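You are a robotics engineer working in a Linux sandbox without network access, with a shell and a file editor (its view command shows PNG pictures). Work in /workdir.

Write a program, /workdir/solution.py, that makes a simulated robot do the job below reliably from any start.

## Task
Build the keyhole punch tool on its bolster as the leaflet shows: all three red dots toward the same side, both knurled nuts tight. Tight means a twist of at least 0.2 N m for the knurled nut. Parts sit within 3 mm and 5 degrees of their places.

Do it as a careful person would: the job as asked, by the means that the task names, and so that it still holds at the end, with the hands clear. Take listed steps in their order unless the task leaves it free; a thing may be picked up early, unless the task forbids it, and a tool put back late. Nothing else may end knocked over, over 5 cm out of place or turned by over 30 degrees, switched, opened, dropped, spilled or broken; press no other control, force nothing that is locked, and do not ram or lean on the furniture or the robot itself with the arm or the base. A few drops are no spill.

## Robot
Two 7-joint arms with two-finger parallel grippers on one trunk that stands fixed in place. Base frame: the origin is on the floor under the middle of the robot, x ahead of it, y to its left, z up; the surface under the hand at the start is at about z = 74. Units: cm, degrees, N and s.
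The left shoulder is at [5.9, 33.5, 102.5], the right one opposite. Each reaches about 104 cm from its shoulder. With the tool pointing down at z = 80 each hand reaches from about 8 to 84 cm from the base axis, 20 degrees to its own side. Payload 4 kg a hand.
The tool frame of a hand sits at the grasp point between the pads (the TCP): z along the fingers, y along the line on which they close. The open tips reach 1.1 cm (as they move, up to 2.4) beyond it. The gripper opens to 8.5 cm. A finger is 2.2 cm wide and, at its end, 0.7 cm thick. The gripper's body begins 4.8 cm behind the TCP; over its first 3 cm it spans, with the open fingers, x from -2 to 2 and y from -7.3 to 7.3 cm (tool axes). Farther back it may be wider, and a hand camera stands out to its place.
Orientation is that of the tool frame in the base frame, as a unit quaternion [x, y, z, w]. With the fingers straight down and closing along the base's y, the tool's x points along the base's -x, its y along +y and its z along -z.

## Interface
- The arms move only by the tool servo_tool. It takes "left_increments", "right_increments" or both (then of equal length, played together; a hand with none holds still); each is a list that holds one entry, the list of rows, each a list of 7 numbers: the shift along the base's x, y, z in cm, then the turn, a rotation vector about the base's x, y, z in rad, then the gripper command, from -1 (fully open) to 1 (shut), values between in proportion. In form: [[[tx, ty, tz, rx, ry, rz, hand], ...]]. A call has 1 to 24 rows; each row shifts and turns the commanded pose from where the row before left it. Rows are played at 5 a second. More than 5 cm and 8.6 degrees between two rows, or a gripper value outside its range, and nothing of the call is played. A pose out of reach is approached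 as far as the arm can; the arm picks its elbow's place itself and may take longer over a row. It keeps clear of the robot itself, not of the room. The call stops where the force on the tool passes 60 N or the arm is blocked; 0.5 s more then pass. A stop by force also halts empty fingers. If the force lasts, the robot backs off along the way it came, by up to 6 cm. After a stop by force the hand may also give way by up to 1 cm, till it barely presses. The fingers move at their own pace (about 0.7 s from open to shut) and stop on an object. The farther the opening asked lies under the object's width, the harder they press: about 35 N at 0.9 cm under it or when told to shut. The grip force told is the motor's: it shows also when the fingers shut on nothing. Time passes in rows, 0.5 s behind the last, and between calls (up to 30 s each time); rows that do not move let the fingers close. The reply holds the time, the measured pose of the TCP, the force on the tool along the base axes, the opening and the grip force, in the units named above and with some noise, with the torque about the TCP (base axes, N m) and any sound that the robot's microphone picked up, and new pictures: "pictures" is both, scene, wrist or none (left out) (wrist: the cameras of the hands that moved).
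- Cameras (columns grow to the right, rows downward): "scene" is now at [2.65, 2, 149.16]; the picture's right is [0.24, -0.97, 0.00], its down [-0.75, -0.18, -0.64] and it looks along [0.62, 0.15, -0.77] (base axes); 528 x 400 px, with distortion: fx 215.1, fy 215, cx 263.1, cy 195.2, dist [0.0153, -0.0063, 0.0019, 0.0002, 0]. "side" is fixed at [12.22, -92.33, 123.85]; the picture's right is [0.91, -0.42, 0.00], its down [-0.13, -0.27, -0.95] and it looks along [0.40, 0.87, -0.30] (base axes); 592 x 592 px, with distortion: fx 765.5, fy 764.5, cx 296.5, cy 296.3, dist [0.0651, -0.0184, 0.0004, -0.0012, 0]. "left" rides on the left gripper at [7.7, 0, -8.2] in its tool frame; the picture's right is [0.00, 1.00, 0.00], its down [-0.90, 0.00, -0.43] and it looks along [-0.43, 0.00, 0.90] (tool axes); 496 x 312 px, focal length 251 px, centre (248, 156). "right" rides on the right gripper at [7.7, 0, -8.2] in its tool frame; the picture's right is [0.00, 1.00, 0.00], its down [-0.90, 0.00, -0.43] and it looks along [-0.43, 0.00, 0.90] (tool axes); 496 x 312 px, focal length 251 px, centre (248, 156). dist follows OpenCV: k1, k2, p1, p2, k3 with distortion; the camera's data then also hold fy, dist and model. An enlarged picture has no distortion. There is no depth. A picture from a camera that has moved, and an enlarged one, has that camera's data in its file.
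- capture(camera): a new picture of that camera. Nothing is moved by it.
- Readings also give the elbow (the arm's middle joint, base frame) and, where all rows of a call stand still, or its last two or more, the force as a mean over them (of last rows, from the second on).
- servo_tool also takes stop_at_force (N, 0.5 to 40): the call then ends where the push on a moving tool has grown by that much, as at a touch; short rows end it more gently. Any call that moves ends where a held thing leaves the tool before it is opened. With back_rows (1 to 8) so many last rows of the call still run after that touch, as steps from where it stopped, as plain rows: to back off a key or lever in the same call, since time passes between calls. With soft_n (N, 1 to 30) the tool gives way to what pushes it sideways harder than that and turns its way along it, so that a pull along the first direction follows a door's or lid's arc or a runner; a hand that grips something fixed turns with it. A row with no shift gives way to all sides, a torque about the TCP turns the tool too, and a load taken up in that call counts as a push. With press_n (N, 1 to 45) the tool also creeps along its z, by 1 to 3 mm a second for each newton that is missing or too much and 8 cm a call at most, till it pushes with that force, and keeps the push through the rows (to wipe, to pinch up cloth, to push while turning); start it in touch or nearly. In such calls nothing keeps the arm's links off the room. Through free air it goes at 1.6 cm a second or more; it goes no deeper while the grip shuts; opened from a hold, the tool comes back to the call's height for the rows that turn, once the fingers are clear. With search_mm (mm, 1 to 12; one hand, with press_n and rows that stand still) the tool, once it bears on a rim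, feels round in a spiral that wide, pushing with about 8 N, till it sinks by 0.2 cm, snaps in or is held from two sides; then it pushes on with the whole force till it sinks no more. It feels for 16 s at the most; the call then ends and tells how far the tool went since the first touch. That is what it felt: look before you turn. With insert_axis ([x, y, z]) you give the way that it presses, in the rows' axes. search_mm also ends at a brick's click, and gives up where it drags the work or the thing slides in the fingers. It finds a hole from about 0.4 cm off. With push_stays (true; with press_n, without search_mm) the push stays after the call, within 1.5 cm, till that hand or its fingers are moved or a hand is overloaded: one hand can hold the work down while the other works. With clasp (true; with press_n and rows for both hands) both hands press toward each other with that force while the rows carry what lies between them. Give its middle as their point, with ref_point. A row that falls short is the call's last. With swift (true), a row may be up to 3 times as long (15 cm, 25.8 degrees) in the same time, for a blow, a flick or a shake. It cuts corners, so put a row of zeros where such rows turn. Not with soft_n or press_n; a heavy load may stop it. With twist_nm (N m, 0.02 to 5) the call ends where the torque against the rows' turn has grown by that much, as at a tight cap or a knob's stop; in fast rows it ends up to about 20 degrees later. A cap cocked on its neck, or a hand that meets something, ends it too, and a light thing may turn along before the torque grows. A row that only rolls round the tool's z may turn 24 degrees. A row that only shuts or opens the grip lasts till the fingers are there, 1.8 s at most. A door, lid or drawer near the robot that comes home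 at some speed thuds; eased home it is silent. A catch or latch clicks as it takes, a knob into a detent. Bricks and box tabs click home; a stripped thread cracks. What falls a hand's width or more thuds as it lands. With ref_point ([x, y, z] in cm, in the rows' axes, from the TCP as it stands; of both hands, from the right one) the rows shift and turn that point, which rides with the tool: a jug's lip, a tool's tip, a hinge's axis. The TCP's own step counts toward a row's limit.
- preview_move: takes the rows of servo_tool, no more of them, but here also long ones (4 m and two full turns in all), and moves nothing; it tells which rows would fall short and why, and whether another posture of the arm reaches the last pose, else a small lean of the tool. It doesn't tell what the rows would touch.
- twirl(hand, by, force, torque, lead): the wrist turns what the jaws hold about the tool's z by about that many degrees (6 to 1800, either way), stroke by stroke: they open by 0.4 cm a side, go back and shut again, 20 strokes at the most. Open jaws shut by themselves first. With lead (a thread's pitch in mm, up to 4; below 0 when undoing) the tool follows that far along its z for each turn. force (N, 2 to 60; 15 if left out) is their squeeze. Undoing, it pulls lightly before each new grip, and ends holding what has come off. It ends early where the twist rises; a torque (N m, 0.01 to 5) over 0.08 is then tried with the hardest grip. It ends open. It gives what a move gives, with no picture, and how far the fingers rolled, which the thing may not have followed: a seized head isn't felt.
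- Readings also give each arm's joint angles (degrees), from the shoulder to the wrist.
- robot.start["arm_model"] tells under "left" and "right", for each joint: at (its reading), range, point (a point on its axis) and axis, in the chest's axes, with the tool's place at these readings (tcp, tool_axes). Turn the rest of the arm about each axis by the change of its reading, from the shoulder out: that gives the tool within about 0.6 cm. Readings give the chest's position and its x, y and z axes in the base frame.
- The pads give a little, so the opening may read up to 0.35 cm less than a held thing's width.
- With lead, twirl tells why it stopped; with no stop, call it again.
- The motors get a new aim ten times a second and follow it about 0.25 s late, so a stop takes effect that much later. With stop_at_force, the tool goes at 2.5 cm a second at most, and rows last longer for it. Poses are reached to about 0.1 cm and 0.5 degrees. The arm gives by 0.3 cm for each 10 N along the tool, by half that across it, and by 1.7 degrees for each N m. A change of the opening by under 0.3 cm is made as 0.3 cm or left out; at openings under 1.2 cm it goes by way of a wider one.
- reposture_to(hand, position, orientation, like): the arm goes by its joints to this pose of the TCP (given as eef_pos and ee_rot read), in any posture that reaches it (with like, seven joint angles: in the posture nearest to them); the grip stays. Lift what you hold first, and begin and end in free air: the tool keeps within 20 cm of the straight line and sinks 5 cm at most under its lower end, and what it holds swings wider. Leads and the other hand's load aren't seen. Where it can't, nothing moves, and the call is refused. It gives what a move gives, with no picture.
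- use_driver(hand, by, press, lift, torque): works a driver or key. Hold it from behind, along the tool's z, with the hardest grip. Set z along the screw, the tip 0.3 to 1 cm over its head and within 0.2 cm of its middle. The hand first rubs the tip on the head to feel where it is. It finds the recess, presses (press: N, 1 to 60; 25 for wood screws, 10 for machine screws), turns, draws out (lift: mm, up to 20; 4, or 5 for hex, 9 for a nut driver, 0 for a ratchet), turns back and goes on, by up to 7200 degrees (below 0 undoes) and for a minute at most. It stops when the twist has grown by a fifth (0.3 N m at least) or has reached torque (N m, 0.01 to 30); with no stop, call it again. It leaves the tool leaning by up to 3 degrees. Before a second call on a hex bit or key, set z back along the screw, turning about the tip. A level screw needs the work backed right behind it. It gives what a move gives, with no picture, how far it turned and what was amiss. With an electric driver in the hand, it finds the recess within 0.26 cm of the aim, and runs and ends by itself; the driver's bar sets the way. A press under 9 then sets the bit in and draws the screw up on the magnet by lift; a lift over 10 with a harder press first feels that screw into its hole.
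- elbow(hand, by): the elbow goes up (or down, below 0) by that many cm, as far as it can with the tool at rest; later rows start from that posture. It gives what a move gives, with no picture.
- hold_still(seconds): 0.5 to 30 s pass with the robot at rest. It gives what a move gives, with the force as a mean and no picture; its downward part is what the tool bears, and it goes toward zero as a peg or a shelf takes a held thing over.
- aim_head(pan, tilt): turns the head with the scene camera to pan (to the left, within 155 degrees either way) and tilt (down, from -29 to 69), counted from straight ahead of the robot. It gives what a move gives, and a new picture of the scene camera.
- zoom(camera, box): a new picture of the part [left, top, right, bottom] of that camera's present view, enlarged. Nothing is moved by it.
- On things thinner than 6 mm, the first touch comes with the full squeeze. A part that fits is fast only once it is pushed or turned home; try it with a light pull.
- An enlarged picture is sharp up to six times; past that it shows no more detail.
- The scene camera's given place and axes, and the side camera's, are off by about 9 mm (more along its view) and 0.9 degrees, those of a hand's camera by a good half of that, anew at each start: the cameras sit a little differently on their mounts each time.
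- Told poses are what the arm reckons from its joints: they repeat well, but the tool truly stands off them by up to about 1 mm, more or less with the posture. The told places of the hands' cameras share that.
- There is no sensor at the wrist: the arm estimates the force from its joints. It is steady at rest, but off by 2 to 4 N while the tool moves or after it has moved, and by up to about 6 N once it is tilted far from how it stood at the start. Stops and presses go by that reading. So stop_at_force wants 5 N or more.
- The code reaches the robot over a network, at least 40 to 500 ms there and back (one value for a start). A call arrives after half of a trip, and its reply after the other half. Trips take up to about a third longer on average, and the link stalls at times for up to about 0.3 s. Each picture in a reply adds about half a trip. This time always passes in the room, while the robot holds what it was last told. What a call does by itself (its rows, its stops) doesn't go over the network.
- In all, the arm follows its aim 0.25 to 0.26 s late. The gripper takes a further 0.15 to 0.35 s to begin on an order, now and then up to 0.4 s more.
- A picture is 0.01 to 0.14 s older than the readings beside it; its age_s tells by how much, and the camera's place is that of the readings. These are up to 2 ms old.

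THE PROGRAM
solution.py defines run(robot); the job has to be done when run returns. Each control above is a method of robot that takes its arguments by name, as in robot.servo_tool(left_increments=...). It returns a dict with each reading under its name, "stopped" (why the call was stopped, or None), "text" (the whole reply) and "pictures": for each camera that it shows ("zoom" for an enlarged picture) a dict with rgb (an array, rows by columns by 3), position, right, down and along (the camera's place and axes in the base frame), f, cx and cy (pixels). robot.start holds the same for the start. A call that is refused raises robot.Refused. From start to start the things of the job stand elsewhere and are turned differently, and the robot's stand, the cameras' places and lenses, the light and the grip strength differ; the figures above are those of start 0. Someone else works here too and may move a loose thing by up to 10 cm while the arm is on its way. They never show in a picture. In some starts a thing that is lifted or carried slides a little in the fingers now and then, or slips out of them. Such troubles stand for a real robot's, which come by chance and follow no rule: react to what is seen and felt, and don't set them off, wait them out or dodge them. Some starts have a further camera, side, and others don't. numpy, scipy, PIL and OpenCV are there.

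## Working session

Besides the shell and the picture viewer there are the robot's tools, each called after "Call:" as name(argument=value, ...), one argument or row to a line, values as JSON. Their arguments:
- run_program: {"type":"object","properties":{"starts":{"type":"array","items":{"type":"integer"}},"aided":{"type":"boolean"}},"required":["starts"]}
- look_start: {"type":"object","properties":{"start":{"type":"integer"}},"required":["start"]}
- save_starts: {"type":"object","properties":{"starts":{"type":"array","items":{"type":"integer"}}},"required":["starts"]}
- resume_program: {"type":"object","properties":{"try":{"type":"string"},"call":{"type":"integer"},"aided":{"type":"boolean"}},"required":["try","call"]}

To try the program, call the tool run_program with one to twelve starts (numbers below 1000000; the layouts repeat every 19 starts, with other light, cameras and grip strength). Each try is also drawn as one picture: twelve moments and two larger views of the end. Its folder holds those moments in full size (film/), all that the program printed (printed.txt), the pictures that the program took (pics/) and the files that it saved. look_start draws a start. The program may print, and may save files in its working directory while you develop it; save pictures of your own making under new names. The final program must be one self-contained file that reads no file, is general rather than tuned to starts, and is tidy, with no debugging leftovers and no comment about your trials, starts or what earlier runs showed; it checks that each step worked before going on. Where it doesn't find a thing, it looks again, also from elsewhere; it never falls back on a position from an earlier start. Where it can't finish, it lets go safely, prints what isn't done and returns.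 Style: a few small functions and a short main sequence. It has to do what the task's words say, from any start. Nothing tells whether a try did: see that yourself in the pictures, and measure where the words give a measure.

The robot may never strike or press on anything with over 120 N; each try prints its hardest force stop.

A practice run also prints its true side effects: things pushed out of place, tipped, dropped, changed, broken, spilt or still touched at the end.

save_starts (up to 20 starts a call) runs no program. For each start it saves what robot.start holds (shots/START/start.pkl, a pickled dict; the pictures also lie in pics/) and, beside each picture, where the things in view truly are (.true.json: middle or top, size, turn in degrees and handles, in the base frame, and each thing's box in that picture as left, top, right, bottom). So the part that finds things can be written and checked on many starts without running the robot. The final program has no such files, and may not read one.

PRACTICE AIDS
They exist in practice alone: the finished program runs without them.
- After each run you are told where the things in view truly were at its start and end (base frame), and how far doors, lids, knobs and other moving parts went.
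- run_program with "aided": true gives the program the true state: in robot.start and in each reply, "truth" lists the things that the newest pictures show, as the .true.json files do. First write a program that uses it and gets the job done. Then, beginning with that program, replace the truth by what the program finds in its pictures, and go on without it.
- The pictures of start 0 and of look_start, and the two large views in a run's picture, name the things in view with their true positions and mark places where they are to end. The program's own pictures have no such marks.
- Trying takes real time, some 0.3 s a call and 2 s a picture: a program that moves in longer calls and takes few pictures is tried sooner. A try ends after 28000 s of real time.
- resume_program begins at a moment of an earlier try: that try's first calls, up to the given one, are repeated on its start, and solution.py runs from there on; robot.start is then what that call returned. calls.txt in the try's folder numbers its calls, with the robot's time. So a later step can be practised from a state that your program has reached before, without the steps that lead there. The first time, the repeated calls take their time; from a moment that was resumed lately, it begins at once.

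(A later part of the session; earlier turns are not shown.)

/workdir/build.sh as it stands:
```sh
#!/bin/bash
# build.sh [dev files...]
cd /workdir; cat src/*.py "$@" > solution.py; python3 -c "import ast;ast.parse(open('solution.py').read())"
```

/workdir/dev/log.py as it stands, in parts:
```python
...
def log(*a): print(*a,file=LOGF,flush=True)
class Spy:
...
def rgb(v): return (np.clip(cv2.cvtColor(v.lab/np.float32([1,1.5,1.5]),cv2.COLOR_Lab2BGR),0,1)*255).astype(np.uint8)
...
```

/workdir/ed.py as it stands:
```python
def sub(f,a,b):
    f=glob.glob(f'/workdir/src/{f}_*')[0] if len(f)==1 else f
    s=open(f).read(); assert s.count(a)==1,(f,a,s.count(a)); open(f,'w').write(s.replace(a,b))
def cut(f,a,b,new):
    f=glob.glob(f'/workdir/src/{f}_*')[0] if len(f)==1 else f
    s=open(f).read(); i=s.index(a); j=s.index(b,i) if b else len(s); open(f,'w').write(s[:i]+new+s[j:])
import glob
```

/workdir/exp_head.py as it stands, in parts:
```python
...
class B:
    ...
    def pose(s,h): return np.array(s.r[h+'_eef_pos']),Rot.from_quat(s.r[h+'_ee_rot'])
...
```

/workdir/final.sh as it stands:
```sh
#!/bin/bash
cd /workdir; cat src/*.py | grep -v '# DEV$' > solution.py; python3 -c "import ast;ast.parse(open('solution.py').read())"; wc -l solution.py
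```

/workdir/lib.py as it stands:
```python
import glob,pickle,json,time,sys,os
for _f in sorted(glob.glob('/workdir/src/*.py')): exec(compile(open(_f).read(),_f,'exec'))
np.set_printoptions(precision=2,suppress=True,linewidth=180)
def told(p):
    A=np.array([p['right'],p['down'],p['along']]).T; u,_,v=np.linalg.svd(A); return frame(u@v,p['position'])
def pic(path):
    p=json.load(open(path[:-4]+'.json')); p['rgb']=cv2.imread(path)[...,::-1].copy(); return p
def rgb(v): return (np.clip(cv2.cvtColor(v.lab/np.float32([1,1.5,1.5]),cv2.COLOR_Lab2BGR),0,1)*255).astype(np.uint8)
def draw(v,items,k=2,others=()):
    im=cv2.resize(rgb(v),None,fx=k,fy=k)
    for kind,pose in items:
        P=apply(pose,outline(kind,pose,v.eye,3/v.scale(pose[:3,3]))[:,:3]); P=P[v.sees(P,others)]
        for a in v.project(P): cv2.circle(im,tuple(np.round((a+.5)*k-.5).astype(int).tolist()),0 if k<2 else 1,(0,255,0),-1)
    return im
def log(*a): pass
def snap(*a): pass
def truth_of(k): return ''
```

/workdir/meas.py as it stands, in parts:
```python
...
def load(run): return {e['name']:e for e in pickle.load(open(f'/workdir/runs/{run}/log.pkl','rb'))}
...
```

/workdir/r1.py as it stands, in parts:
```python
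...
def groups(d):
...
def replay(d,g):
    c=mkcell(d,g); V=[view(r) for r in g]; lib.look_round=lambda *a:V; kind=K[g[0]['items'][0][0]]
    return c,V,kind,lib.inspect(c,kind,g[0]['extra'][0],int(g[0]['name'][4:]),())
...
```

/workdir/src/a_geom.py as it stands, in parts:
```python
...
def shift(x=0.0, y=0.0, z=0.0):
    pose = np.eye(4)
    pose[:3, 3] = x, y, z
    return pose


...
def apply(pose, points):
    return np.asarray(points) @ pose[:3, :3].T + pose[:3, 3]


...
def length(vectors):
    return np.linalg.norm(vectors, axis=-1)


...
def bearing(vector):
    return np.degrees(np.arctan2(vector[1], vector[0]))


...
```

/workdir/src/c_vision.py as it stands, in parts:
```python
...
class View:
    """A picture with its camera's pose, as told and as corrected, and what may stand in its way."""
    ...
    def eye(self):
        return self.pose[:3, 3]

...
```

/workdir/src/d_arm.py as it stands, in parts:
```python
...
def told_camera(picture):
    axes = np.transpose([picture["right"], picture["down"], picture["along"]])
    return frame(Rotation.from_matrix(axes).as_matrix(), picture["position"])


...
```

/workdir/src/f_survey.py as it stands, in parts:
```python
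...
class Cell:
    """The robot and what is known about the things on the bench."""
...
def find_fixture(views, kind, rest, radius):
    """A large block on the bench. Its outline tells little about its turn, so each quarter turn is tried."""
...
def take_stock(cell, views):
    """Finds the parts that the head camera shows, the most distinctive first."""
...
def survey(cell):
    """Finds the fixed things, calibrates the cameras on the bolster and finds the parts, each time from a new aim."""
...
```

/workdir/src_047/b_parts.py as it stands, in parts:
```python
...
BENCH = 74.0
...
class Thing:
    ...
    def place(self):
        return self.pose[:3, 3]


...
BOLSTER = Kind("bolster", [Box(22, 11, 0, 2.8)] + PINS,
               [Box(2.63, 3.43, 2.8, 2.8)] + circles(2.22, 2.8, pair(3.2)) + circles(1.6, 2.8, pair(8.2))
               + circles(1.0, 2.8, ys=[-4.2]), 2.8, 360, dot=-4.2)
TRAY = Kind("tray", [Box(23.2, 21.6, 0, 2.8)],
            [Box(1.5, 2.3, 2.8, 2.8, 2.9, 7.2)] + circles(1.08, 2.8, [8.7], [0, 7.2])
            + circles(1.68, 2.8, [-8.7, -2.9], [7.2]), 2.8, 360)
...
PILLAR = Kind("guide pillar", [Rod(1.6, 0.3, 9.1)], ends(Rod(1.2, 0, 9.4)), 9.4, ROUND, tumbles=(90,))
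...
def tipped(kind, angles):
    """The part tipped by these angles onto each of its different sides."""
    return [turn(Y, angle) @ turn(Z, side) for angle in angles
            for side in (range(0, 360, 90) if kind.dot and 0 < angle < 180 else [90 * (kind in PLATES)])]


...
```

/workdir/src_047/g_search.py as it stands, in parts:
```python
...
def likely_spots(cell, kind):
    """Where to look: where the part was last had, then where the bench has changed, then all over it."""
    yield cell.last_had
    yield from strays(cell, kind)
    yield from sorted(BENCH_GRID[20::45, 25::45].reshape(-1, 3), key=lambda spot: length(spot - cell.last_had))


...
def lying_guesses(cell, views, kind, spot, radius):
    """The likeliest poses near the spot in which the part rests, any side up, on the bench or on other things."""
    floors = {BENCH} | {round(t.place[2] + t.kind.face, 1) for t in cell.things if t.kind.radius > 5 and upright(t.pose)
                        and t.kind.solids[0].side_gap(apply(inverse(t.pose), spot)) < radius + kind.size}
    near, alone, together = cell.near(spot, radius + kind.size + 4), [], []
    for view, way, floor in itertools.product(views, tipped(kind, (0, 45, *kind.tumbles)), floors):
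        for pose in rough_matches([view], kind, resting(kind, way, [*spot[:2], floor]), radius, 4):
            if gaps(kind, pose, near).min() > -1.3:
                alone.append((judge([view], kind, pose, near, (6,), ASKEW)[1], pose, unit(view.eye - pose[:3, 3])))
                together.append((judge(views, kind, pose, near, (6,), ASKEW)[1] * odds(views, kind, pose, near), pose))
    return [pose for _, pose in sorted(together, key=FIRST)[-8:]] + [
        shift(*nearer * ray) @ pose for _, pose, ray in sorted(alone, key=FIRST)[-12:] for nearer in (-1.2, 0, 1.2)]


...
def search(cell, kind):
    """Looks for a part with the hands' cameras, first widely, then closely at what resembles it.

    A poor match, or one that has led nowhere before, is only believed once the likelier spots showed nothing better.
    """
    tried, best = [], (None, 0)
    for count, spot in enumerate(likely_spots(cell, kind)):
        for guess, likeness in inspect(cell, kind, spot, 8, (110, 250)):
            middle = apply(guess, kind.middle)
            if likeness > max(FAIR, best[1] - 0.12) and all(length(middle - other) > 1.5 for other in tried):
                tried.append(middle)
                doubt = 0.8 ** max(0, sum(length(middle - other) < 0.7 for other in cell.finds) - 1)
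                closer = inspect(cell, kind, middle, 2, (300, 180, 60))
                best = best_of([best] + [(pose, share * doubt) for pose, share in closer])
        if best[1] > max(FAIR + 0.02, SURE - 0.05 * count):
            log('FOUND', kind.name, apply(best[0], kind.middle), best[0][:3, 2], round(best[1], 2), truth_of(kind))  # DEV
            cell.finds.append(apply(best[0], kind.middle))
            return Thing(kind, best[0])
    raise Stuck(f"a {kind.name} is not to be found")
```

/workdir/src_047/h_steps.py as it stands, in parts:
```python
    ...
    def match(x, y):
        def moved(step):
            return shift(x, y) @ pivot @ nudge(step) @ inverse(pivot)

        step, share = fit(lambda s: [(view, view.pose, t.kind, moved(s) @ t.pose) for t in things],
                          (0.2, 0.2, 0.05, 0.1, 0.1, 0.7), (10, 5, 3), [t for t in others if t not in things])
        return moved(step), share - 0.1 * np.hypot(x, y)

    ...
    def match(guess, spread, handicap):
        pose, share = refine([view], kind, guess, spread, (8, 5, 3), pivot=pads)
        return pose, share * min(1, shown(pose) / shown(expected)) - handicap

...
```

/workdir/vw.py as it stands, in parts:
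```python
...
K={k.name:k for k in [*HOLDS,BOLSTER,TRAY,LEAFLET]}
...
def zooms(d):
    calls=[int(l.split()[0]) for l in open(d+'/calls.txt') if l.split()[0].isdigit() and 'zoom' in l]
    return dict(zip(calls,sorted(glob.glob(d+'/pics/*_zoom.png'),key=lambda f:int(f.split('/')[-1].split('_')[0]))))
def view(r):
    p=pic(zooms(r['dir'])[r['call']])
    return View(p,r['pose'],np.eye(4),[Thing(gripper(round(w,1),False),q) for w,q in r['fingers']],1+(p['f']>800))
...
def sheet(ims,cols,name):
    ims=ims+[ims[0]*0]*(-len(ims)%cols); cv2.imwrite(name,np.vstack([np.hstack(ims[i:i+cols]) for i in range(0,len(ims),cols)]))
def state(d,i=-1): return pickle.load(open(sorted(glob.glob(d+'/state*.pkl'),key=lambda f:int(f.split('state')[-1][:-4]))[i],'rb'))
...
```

View /tmp/m.png

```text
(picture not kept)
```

```bash
cd /workdir; L=$(grep -n "FAKE guide pillar" runs/054_start22/log.txt | head -1 | cut -d: -f1); M=$(grep -n "FOUND guide pillar \[60" runs/054_start22/log.txt | head -1 | cut -d: -f1); sed -n "$L,${M}p" runs/054_start22/log.txt | grep -E "inspect|strays|FOUND|_insp|\[v" | grep -v "^   \[v" | cut -c1-170; sed -n "$L,${M}p" runs/054_start22/log.txt | grep "\[v" | head -5 | tr '\n' ' '; cat r1.py | head -40
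```

```text
inspect [57.96 12.74 75.5 ] 8 2 [59.5 13.5 80.5][-0.71 -0.    0.71] 0.28 [60.4 15.4 78.6][-0.71  0.    0.71] 0.26
strays [[61.0, 17.0]] [10.79]
inspect [61.3 17.1 75.5] 8 2 [59.9 22.8 76.5][-1. -0.  0.] 0.34 [60.  22.6 75.7][-1. -0. -0.] 0.24
inspect [62.5  6.  75.5] 8 2 [62.6  5.7 77.6][-1.  0.  0.] 0.21 [58.7 12.7 80.8][0.03 0.02 1.  ] 0.21
inspect [62.5 19.5 75.5] 8 2 [62.7 13.6 80.8][ 0. -0.  1.] 0.41 [60.3 14.4 78.6][-0.71  0.    0.71] 0.33
inspect [62.7  13.64 80.8 ] 2 3 [60.6 12.4 78.8][-1.  0.  0.] 0.33 [60.6 14.2 77.7][-0.71  0.    0.71] 0.24
inspect [49.   6.  75.5] 8 2 [56.5  1.5 81.5][-0.71  0.    0.71] 0.24 [56.2  8.8 79.4][-0.99  0.    0.14] 0.18
inspect [49.  19.5 75.5] 8 2 [56.7 12.3 81.5][-0.71  0.    0.71] 0.28 [54.9 16.2 77.6][-1. -0.  0.] 0.23
inspect [76.   6.  75.5] 8 2 [82.2  5.1 77.7][-0.71 -0.    0.71] 0.43 [82.  -1.7 80.5][-0.71 -0.    0.71] 0.23
inspect [82.17  5.08 77.68] 2 3 [81.6  7.  78.4][-0.72  0.03  0.69] 0.15 [81.9  7.3 78.4][-0.02  0.08  1.  ] 0.15
inspect [76.  19.5 75.5] 8 2 [81.7 13.2 77.7][-0.71  0.    0.71] 0.24 [82.3 17.  78.5][-0.71 -0.    0.71] 0.19
inspect [62.5 -7.5 75.5] 8 2 [60.1 -2.8 80.5][-0.71 -0.    0.71] 0.34 [57.8 -2.1 78.8][-1.   -0.   -0.04] 0.24
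inspect [62.5 33.  75.5] 8 2 [60.  25.2 76.3][-0.99  0.    0.11] 0.39 [57.  30.9 75.7][-1.    0.   -0.08] 0.26
inspect [60.01 25.25 76.26] 2 3 [59.4 22.6 77.6][-0.71  0.    0.71] 0.10 [59.  24.7 79.6][-0.71  0.    0.71] 0.10
inspect [49.  -7.5 75.5] 8 2 [56.6 -2.5 81.5][-0.71 -0.    0.71] 0.20 [56.5 -0.8 78.8][-1. -0. -0.] 0.17
inspect [49.  33.  75.5] 8 2 [41.8 35.2 77.5][-0.71 -0.    0.71] 0.30 [43.2 32.5 78. ][-0.68  0.01  0.74] 0.24
inspect [35.5  6.  75.5] 8 2 [29.8 11.1 78.7][-0.65  0.03  0.76] 0.10 [30.4 13.8 77.7][-0.71  0.    0.71] 0.08
inspect [35.5 19.5 75.5] 8 2 [31.9 23.8 75.8][-1.  0.  0.] 0.15 [36.3 26.7 75.6][-1. -0. -0.] 0.15
inspect [76.  -7.5 75.5] 8 2 [82.  -2.1 78.5][0.05 0.02 1.  ] 0.29 [ 83.  -15.6  76.4][-1.    0.    0.04] 0.27
inspect [76.  33.  75.5] 8 2 [74.1 29.7 75.6][-1.  0. -0.] 0.14 [76.5 27.2 76. ][-1. -0. -0.] 0.12
inspect [35.5 -7.5 75.5] 8 2 [31.3 -8.7 77.7][-0.71 -0.    0.71] 0.08 [43.4 -4.4 77.7][-0.71 -0.    0.71] 0.07
inspect [35.5 33.  75.5] 8 2 [28.8 27.8 78.5][-0.7   0.01  0.71] 0.22 [40.4 30.6 75.6][-1.  0. -0.] 0.19
inspect [89.5  6.  75.5] 8 2 [83.3 13.5 75.8][-1. -0. -0.] 0.29 [83.   7.8 78.7][-0.71  0.    0.71] 0.18
inspect [89.5 19.5 75.5] 8 2 [91.1 21.  74.8][-1.   -0.    0.04] 0.27 [83.5 12.6 79.6][-0.69  0.02  0.73] 0.26
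inspect [ 62.5 -21.   75.5] 8 2 [ 61.4 -22.7  81.5][-0.01  0.02  1.  ] 0.24 [ 62.4 -19.   81.6][-0.09  0.02  1.  ] 0.18
inspect [62.5 46.5 75.5] 8 2 [59.8 38.9 77.9][-0.7  -0.    0.72] 0.12 [69.3 39.6 78.7][ 0. -0.  1.] 0.09
inspect [ 49.  -21.   75.5] 8 2 [ 56.9 -18.4  81.6][-0.02  0.03  1.  ] 0.13 [ 49.  -14.6  76.8][-1.   -0.   -0.03] 0.09
inspect [49.  46.5 75.5] 8 2 [54.8 42.1 78.7][-0.06  0.06  1.  ] 0.08 [50.8 40.7 80.6][-0.04  0.06  1.  ] 0.07
inspect [89.5 -7.5 75.5] 8 2 [ 82.9 -10.1  79.8][ 0. -0.  1.] 0.13 [ 84.1 -13.7  78.7][0. 0. 1.] 0.00
inspect [89.5 33.  75.5] 8 2 [94.9 25.4 74.8][-1. -0. -0.] 0.10 [94.3 26.3 78. ][-0.04  0.05  1.  ] 0.09
inspect [ 76.  -21.   75.5] 8 2 [ 83.2 -16.4  76. ][-1.   -0.    0.01] 0.30 [ 82.5 -12.8  78.7][ 0. -0.  1.] 0.27
inspect [76.  46.5 75.5] 8 2 [81.5 54.4 78.7][ 0. -0.  1.] 0.07 [77.6 38.8 79.9][0. 0. 1.] 0.05
inspect [ 35.5 -21.   75.5] 8 2 [ 42.2 -24.8  78.7][-0.71 -0.    0.71] 0.08 [ 43.5 -26.8  74.8][-1.  0. -0.] 0.07
inspect [35.5 46.5 75.5] 8 2 [39.4 40.7 78.7][-0.  0.  1.] 0.08 [41.4 38.8 75.6][-1. -0. -0.] 0.06
inspect [ 89.5 -21.   75.5] 8 2 [ 82.8 -14.8  78.8][-0.71  0.    0.71] 0.20 [ 92.6 -24.   77.7][-0.71 -0.    0.71] 0.20
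inspect [89.5 46.5 75.5] 8 2 [95.5 52.5 78.7][-0.  0.  1.] 0.09 [89.3 53.3 77.4][-0.69 -0.03  0.72] 0.09
inspect [ 62.5 -34.5  75.5] 8 2 [ 56.7 -40.7  78.9][-0.03  0.03  1.  ] 0.23 [ 56.3 -40.4  80.8][-0.62 -0.02  0.78] 0.23
inspect [ 49.  -34.5  75.5] 8 2 [ 52.5 -40.3  78.1][0.02 0.06 1.  ] 0.30 [ 54.6 -40.6  79.3][0.04 0.01 1.  ] 0.19
inspect [ 76.  -34.5  75.5] 8 2 [ 70.1 -27.2  76.4][-1.  0.  0.] 0.32 [ 70.  -29.2  76.3][-1.    0.    0.02] 0.25
inspect [ 35.5 -34.5  75.5] 8 2 [ 39.3 -40.1  74.8][-1.  0. -0.] 0.09 [ 43.4 -33.7  74.8][-1. -0.  0.] 0.08
inspect [ 89.5 -34.5  75.5] 8 2 [ 93.5 -28.4  78.6][-0.06  0.04  1.  ] 0.10 [ 93.9 -36.5  78.4][-0.69 -0.03  0.72] 0.08
inspect [ 62.5 -48.   75.5] 8 2 [ 66.4 -47.   75.3][-1.    0.   -0.01] 0.42 [ 55.  -51.7  75.3][-1.   -0.    0.01] 0.41
inspect [ 66.45 -46.96  75.25] 2 3 [ 66.8 -46.9  75. ][-0.99 -0.    0.13] 0.27 [ 66.7 -46.8  74.8][-1.  0.  0.] 0.24
inspect [ 55.   -51.68  75.28] 2 3 [ 55.  -51.6  75.3][-1.    0.    0.03] 0.34 [ 54.7 -51.6  75.2][-0.99  0.    0.1 ] 0.32
inspect [ 66.44 -51.65  75.26] 2 3 [ 66.7 -52.9  74.8][-1. -0.  0.] 0.24 [ 66.7 -51.5  74.8][-1.  0. -0.] 0.24
inspect [ 49.  -48.   75.5] 8 2 [ 55.  -46.9  75.2][-1. -0.  0.] 0.51 [ 55.  -51.7  75.2][-1. -0.  0.] 0.48
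inspect [ 54.99 -46.95  75.24] 2 3 [ 54.7 -47.   75.2][-1.    0.    0.09] 0.29 [ 55.  -47.1  75.2][-1.    0.    0.02] 0.27
inspect [ 76.  -48.   75.5] 8 2 [ 76.1 -47.7  74.8][-1. -0.  0.] 0.64 [ 76.1 -47.7  74.8][-1.  0. -0.] 0.63
inspect [ 76.06 -47.74  74.8 ] 2 3 [ 76.1 -47.8  74.8][-1.  0. -0.] 0.51 [ 76.1 -47.9  74.8][-1. -0.  0.] 0.50
inspect [ 76.06 -49.58  74.8 ] 2 3 [ 76.1 -48.   74.8][-1. -0. -0.] 0.50 [ 76.1 -47.8  74.8][-1. -0.  0.] 0.49
inspect [ 75.91 -48.95  77.66] 2 3 [ 76.1 -47.7  74.8][-1. -0.  0.] 0.57 [ 76.1 -47.7  74.8][-1.  0. -0.] 0.55
FOUND guide pillar [ 76.07 -47.75  74.81] [-0. -1.  0.] 0.57 [([60.4, 12.5, 78.2], 102, 25.0), ([66.8, -22.1, 79.0], 0, -100.0)]
inspect [ 66.82 -22.14  75.5 ] 8 2 [ 66.9 -22.1  79. ][-0. -0.  1.] 0.95 [ 66.8 -22.1  81.5][-0.  0.  1.] 0.32
inspect [ 66.85 -22.08  78.99] 2 3 [ 66.8 -22.1  79. ][ 0. -0.  1.] 0.76 [ 66.8 -22.1  81.4][ 0. -0.  1.] 0.23
FOUND guide pillar [ 66.85 -22.08  79.02] [0. 0. 1.] 0.76 [([60.4, 12.5, 78.2], 102, 25.0), ([66.8, -22.1, 79.0], 0, -98.0)]
inspect [ 76.16 -50.12  75.5 ] 8 2 [ 78.9 -49.1  74.8][-1.  0. -0.] 0.43 [ 78.9 -49.1  74.8][-1.  0.  0.] 0.43
inspect [ 78.89 -49.06  74.8 ] 2 3 [ 79.2 -49.1  74.8][-1. -0. -0.] 0.44 [ 79.1 -49.3  74.8][-1. -0.  0.] 0.44
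inspect [ 78.44 -50.55  77.68] 2 3 [ 79.2 -49.2  74.8][-1. -0.  0.] 0.43 [ 79.4 -49.5  74.8][-1.  0.  0.] 0.26
strays [[83.0, -47.0], [61.0, 17.0]] [10.79 10.74]
inspect [ 82.6 -46.8  75.5] 8 2 [ 79.3 -49.4  75.6][-0.99 -0.    0.11] 0.49 [ 79.3 -49.4  75.4][-1.    0.   -0.04] 0.48
inspect [61.3 17.1 75.5] 8 2 [60.3 12.5 78.2][-0.98 -0.01  0.19] 0.58 [57.5 21.5 75.9][-1.  0.  0.] 0.36
inspect [60.34 12.45 78.21] 2 3 [60.4 12.4 78.2][-0.98 -0.   -0.2 ] 0.59 [60.3 13.  78.1][-0.98 -0.    0.21] 0.42
FOUND guide pillar [60.36 12.45 78.24] [-0.16  0.97 -0.2 ] 0.59 [([60.4, 12.5, 78.2], 102, 25.0), ([58.0, 12.7, 79.1], 0, -57.0)]
   [v066 call 313]    [v067 call 313]    [v068 call 326]    [v069 call 326]    [v070 call 332] from vw import *
import re,ast
class R: pass
def groups(d):
    Rr=recs(d); L=open(d+'/log.txt').read().split('\n'); G=[]
    for r in Rr:
        if not r['name'].startswith('insp'): continue
        if G and G[-1][-1]['n']==r['n']-1 and G[-1][0]['name']==r['name'] and np.allclose(G[-1][0]['extra'][0],r['extra'][0]): G[-1].append(r)
        else: G.append([r])
    out=[]
    for g in G:
        i=[j for j,l in enumerate(L) if l.startswith(f"   [v{g[0]['n']:03d} ")][0]
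        f=[l for l in L[i:] if l.startswith('FOUND')]
        T=ast.literal_eval(f[0][f[0].index('[(['):]) if f and '[([' in f[0] else []
        T={'016_start2':[([58.8,-9.3,78.6],93,0)],'016_start5':[([58,4.3,77.2],45,0)]}.get(d[5:],T) if not f else T
        if g[0]['items'][0][0]=='knurled nut' and f: T=T+[([float(x) for x in re.search(r'\[([^]]*)\]',f[0])[1].split()],0,0)]
        out.append((g,T))
    return out
def mkcell(d,g):
    r=R(); r.start=pickle.load(open(f"shots/{int(d.split('start')[1])%19}/start.pkl",'rb')); c=Cell(r)
    fs=sorted(int(f.split('state')[-1][:-4]) for f in glob.glob(d+'/state*.pkl')); n=max(x for x in fs if x<=g[0]['call'])
    c.things=[Thing(K[k],p,None if s is None else STEPS[s]) for k,p,s in pickle.load(open(f'{d}/state{n}.pkl','rb'))[0]]; c.bolster,c.tray=c.things[:2]; return c
import lib
def replay(d,g):
    c=mkcell(d,g); V=[view(r) for r in g]; lib.look_round=lambda *a:V; kind=K[g[0]['items'][0][0]]
    return c,V,kind,lib.inspect(c,kind,g[0]['extra'][0],int(g[0]['name'][4:]),())
if __name__=='__main__':
  for d in sys.argv[1:]:
    seen=[]; neg=[]; line=[]
    for g,T in groups(d):
        key=(g[0]['name'],g[0]['items'][0][0],*np.round(g[0]['extra'][0][:2]/1.5))
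        if key in seen: continue
        seen.append(key); spot=g[0]['extra'][0]; rad=int(g[0]['name'][4:]); kind=K[g[0]['items'][0][0]]
        known=[apply(p,kind.middle) for n,p in g[0]['others'] if n==kind.name]
        T=[t for t in T if abs(np.array(t[0])-spot)[:2].max()<rad+1 and all(length(k-t[0])>1 for k in known)]
        if not T and rad==8 and len([1 for x in neg if x[0]==8])>12: continue
        t0=time.time(); c,V,kind,F=replay(d,g)
        err=lambda p:min([length(apply(p,kind.middle)-t[0]) for t in T]+[99])
        good=max([s for p,s in F if err(p)<.5]+[0]); bad=max([(s,tuple(apply(p,kind.middle).round().astype(int).tolist())) for p,s in F if err(p)>1]+[(0,())])
        def col(p):
```

```bash
cd /workdir && cat > n11.py <<'EOF'
from r1 import *
d='runs/054_start22'
G=[g for g,T in groups(d) if g[0]['items'][0][0]=='guide pillar' and g[0]['name']=='insp8' and length((g[0]['extra'][0]-[60.4,12.5,0])[:2])<9]
true=np.array([60.4,12.5,78.2])
t0=lib.tipped
for name,extra in (('plain',()),('slant',(75,))):
    lib.tipped=lambda k,a,extra=extra:t0(k,(*a,*extra))
    for g in G:
        t=time.time(); c,V,kind,F=replay(d,g)
        e=[length(apply(p,kind.middle)-true) for p,s in F]
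        print(name,g[0]['extra'][0],'good',round(max([s for (p,s),x in zip(F,e) if x<.6]+[0]),2),'near',round(max([s for (p,s),x in zip(F,e) if x<2.5]+[0]),2),'best',round(F[0][1],2),round(time.time()-t),flush=True)
sheet([cv2.resize(rgb(view(r)),(496,312)) for g in G[:2] for r in g],2,'/tmp/m.png')
EOF
python3 n11.py & python3 - <<'EOF'
import re,glob,ast,numpy as np
rows=[]
for f in glob.glob('/workdir/runs/054*/log.txt')+glob.glob('/workdir/runs/01[789]*/log.txt'):
    n=0
    for l in open(f):
        if l.startswith('inspect') and re.search(r'\] 8 ',l): n+=1
        if l.startswith('FOUND') and '[([' in l:
            m=re.match(r'FOUND (.*?) \[(.*?)\] \[(.*?)\] ([\d.]+) (.*)',l); p=np.array(m[2].split(),float); T=ast.literal_eval(m[5])
            e=min(np.linalg.norm(p-t[0]) for t in T)
            if m[1]!='knurled nut': rows.append((n,float(m[4]),e<1,p[2]<77 or float(m[3].split()[2])>.9))
        if l.startswith('FOUND'): n=0
print('true free',sorted(r[1] for r in rows if r[2] and r[3])[:16], sum(r[2] and r[3] for r in rows))
print('false',[(r[0],r[1]) for r in rows if not r[2]])
print('late true',[(r[0],r[1]) for r in rows if r[2] and r[0]>2])
EOF
wait
```

```text
true free [0.45, 0.47, 0.52, 0.52, 0.52, 0.55, 0.61, 0.61, 0.62, 0.62, 0.65, 0.67, 0.67, 0.69, 0.7, 0.7] 96
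false [(40, 0.57), (1, 0.63), (1, 0.6), (1, 0.86), (1, 0.74), (1, 0.6), (1, 0.56), (1, 0.6), (1, 0.58), (1, 0.85), (1, 0.65), (1, 0.73), (1, 0.71), (1, 0.8), (1, 0.8)]
late true [(3, 0.73), (3, 0.45), (3, 0.59), (3, 0.5), (3, 0.47), (6, 0.94)]
plain [57.96 12.74 75.5 ] good 0 near 0.28 best 0.28 14
plain [61.3 17.1 75.5] good 0 near 0.06 best 0.34 14
plain [62.5  6.  75.5] good 0.0 near 0.32 best 0.32 14
plain [62.5 19.5 75.5] good 0 near 0.32 best 0.41 18
plain [61.3 17.1 75.5] good 0.58 near 0.58 best 0.58 14
slant [57.96 12.74 75.5 ] good 0.57 near 0.57 best 0.57 18
slant [61.3 17.1 75.5] good 0.42 near 0.42 best 0.42 19
slant [62.5  6.  75.5] good 0.57 near 0.57 best 0.57 19
slant [62.5 19.5 75.5] good 0 near 0.06 best 0.41 32
slant [61.3 17.1 75.5] good 0.58 near 0.58 best 0.58 22
```

View /tmp/m.png

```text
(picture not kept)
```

```bash
cd /workdir && python3 - <<'EOF'
from ed import *
sub('g', '''    for view, way, floor in itertools.product(views, tipped(kind, (0, 45, *kind.tumbles)), floors):
''', '''    slants = (45, 75) if kind is PILLAR else (45,)
    for view, way, floor in itertools.product(views, tipped(kind, (0, *slants, *kind.tumbles)), floors):
''')
sub('g', '''showed nothing better.
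    """
    tried, best = [], (None, 0)
    for count, spot in enumerate(likely_spots(cell, kind)):
''', '''showed nothing better.
    At the unlikely spots, where other things may resemble the part, it takes a good match.
    """
    tried, best = [], (None, 0)
    for count, spot in enumerate(likely_spots(cell, kind)):
        likelihood = 1 if count < 9 else 0.65
''')
sub('g', "(pose, share * doubt)", "(pose, share * doubt * likelihood)")
EOF
cat > n10.py <<'EOF'
from vw import *
import lib
class R: pass
ds={int(d.split('start')[1]):d for p in ('020','036','042','046','054') for d in sorted(glob.glob(f'runs/{p}_*'))}
ds.pop(21)
for s,d in sorted(ds.items())[int(sys.argv[1])::2]:
    sts=[x for x in (state(d,i) for i in range(4)) if x[3] is not None]
    T,_,he,_,_=sts[0]; Zs=zooms(d); cs=[int(l.split()[0]) for l in open(d+'/calls.txt') if 'aim_head' in l]
    V=lambda k,e:[View(p,told_camera(p),e) for p in (pic(Zs[cs[k]+i]) for i in range(1,7))]
    r=R(); r.start=pickle.load(open(f"shots/{s%19}/start.pkl",'rb')); c=Cell(r)
    b=find_fixture(V(0,np.eye(4)),BOLSTER,shift(58,0,BENCH),35); W=V(3 if s==38 else 1,he); t=find_fixture(W,TRAY,shift(58,0,BENCH),50)
    c.things=[Thing(K[k],p) for k,p,_ in T[:3]]; c.bolster,c.tray=c.things[:2]; take_stock(c,W)
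    lost=[(k,p[:2,3].round()) for k,p,_ in T if not any(x.kind.name==k and length(x.place-p[:3,3])<.7 for x in c.things)]
    new=[(x.kind.name,x.place.round()) for x in c.things if not any(x.kind.name==k and length(x.place-p[:3,3])<.7 for k,p,_ in T)]
    print(s,f'{length(b.place-c.bolster.place):.0f}/{length(t.place-c.tray.place):.1f}',len(c.things),*lost,*['NEW',*new]*bool(new),end=' | ',flush=True)
EOF
(python3 n10.py 0 > /tmp/a0 2>&1 & python3 n10.py 1 > /tmp/a1 2>&1; wait); cat /tmp/a0; echo; cat /tmp/a1
```

```text
Still running in the background as job /tmp/bash_jobs.1000/caf424ce7f99 (pid 13849).
```

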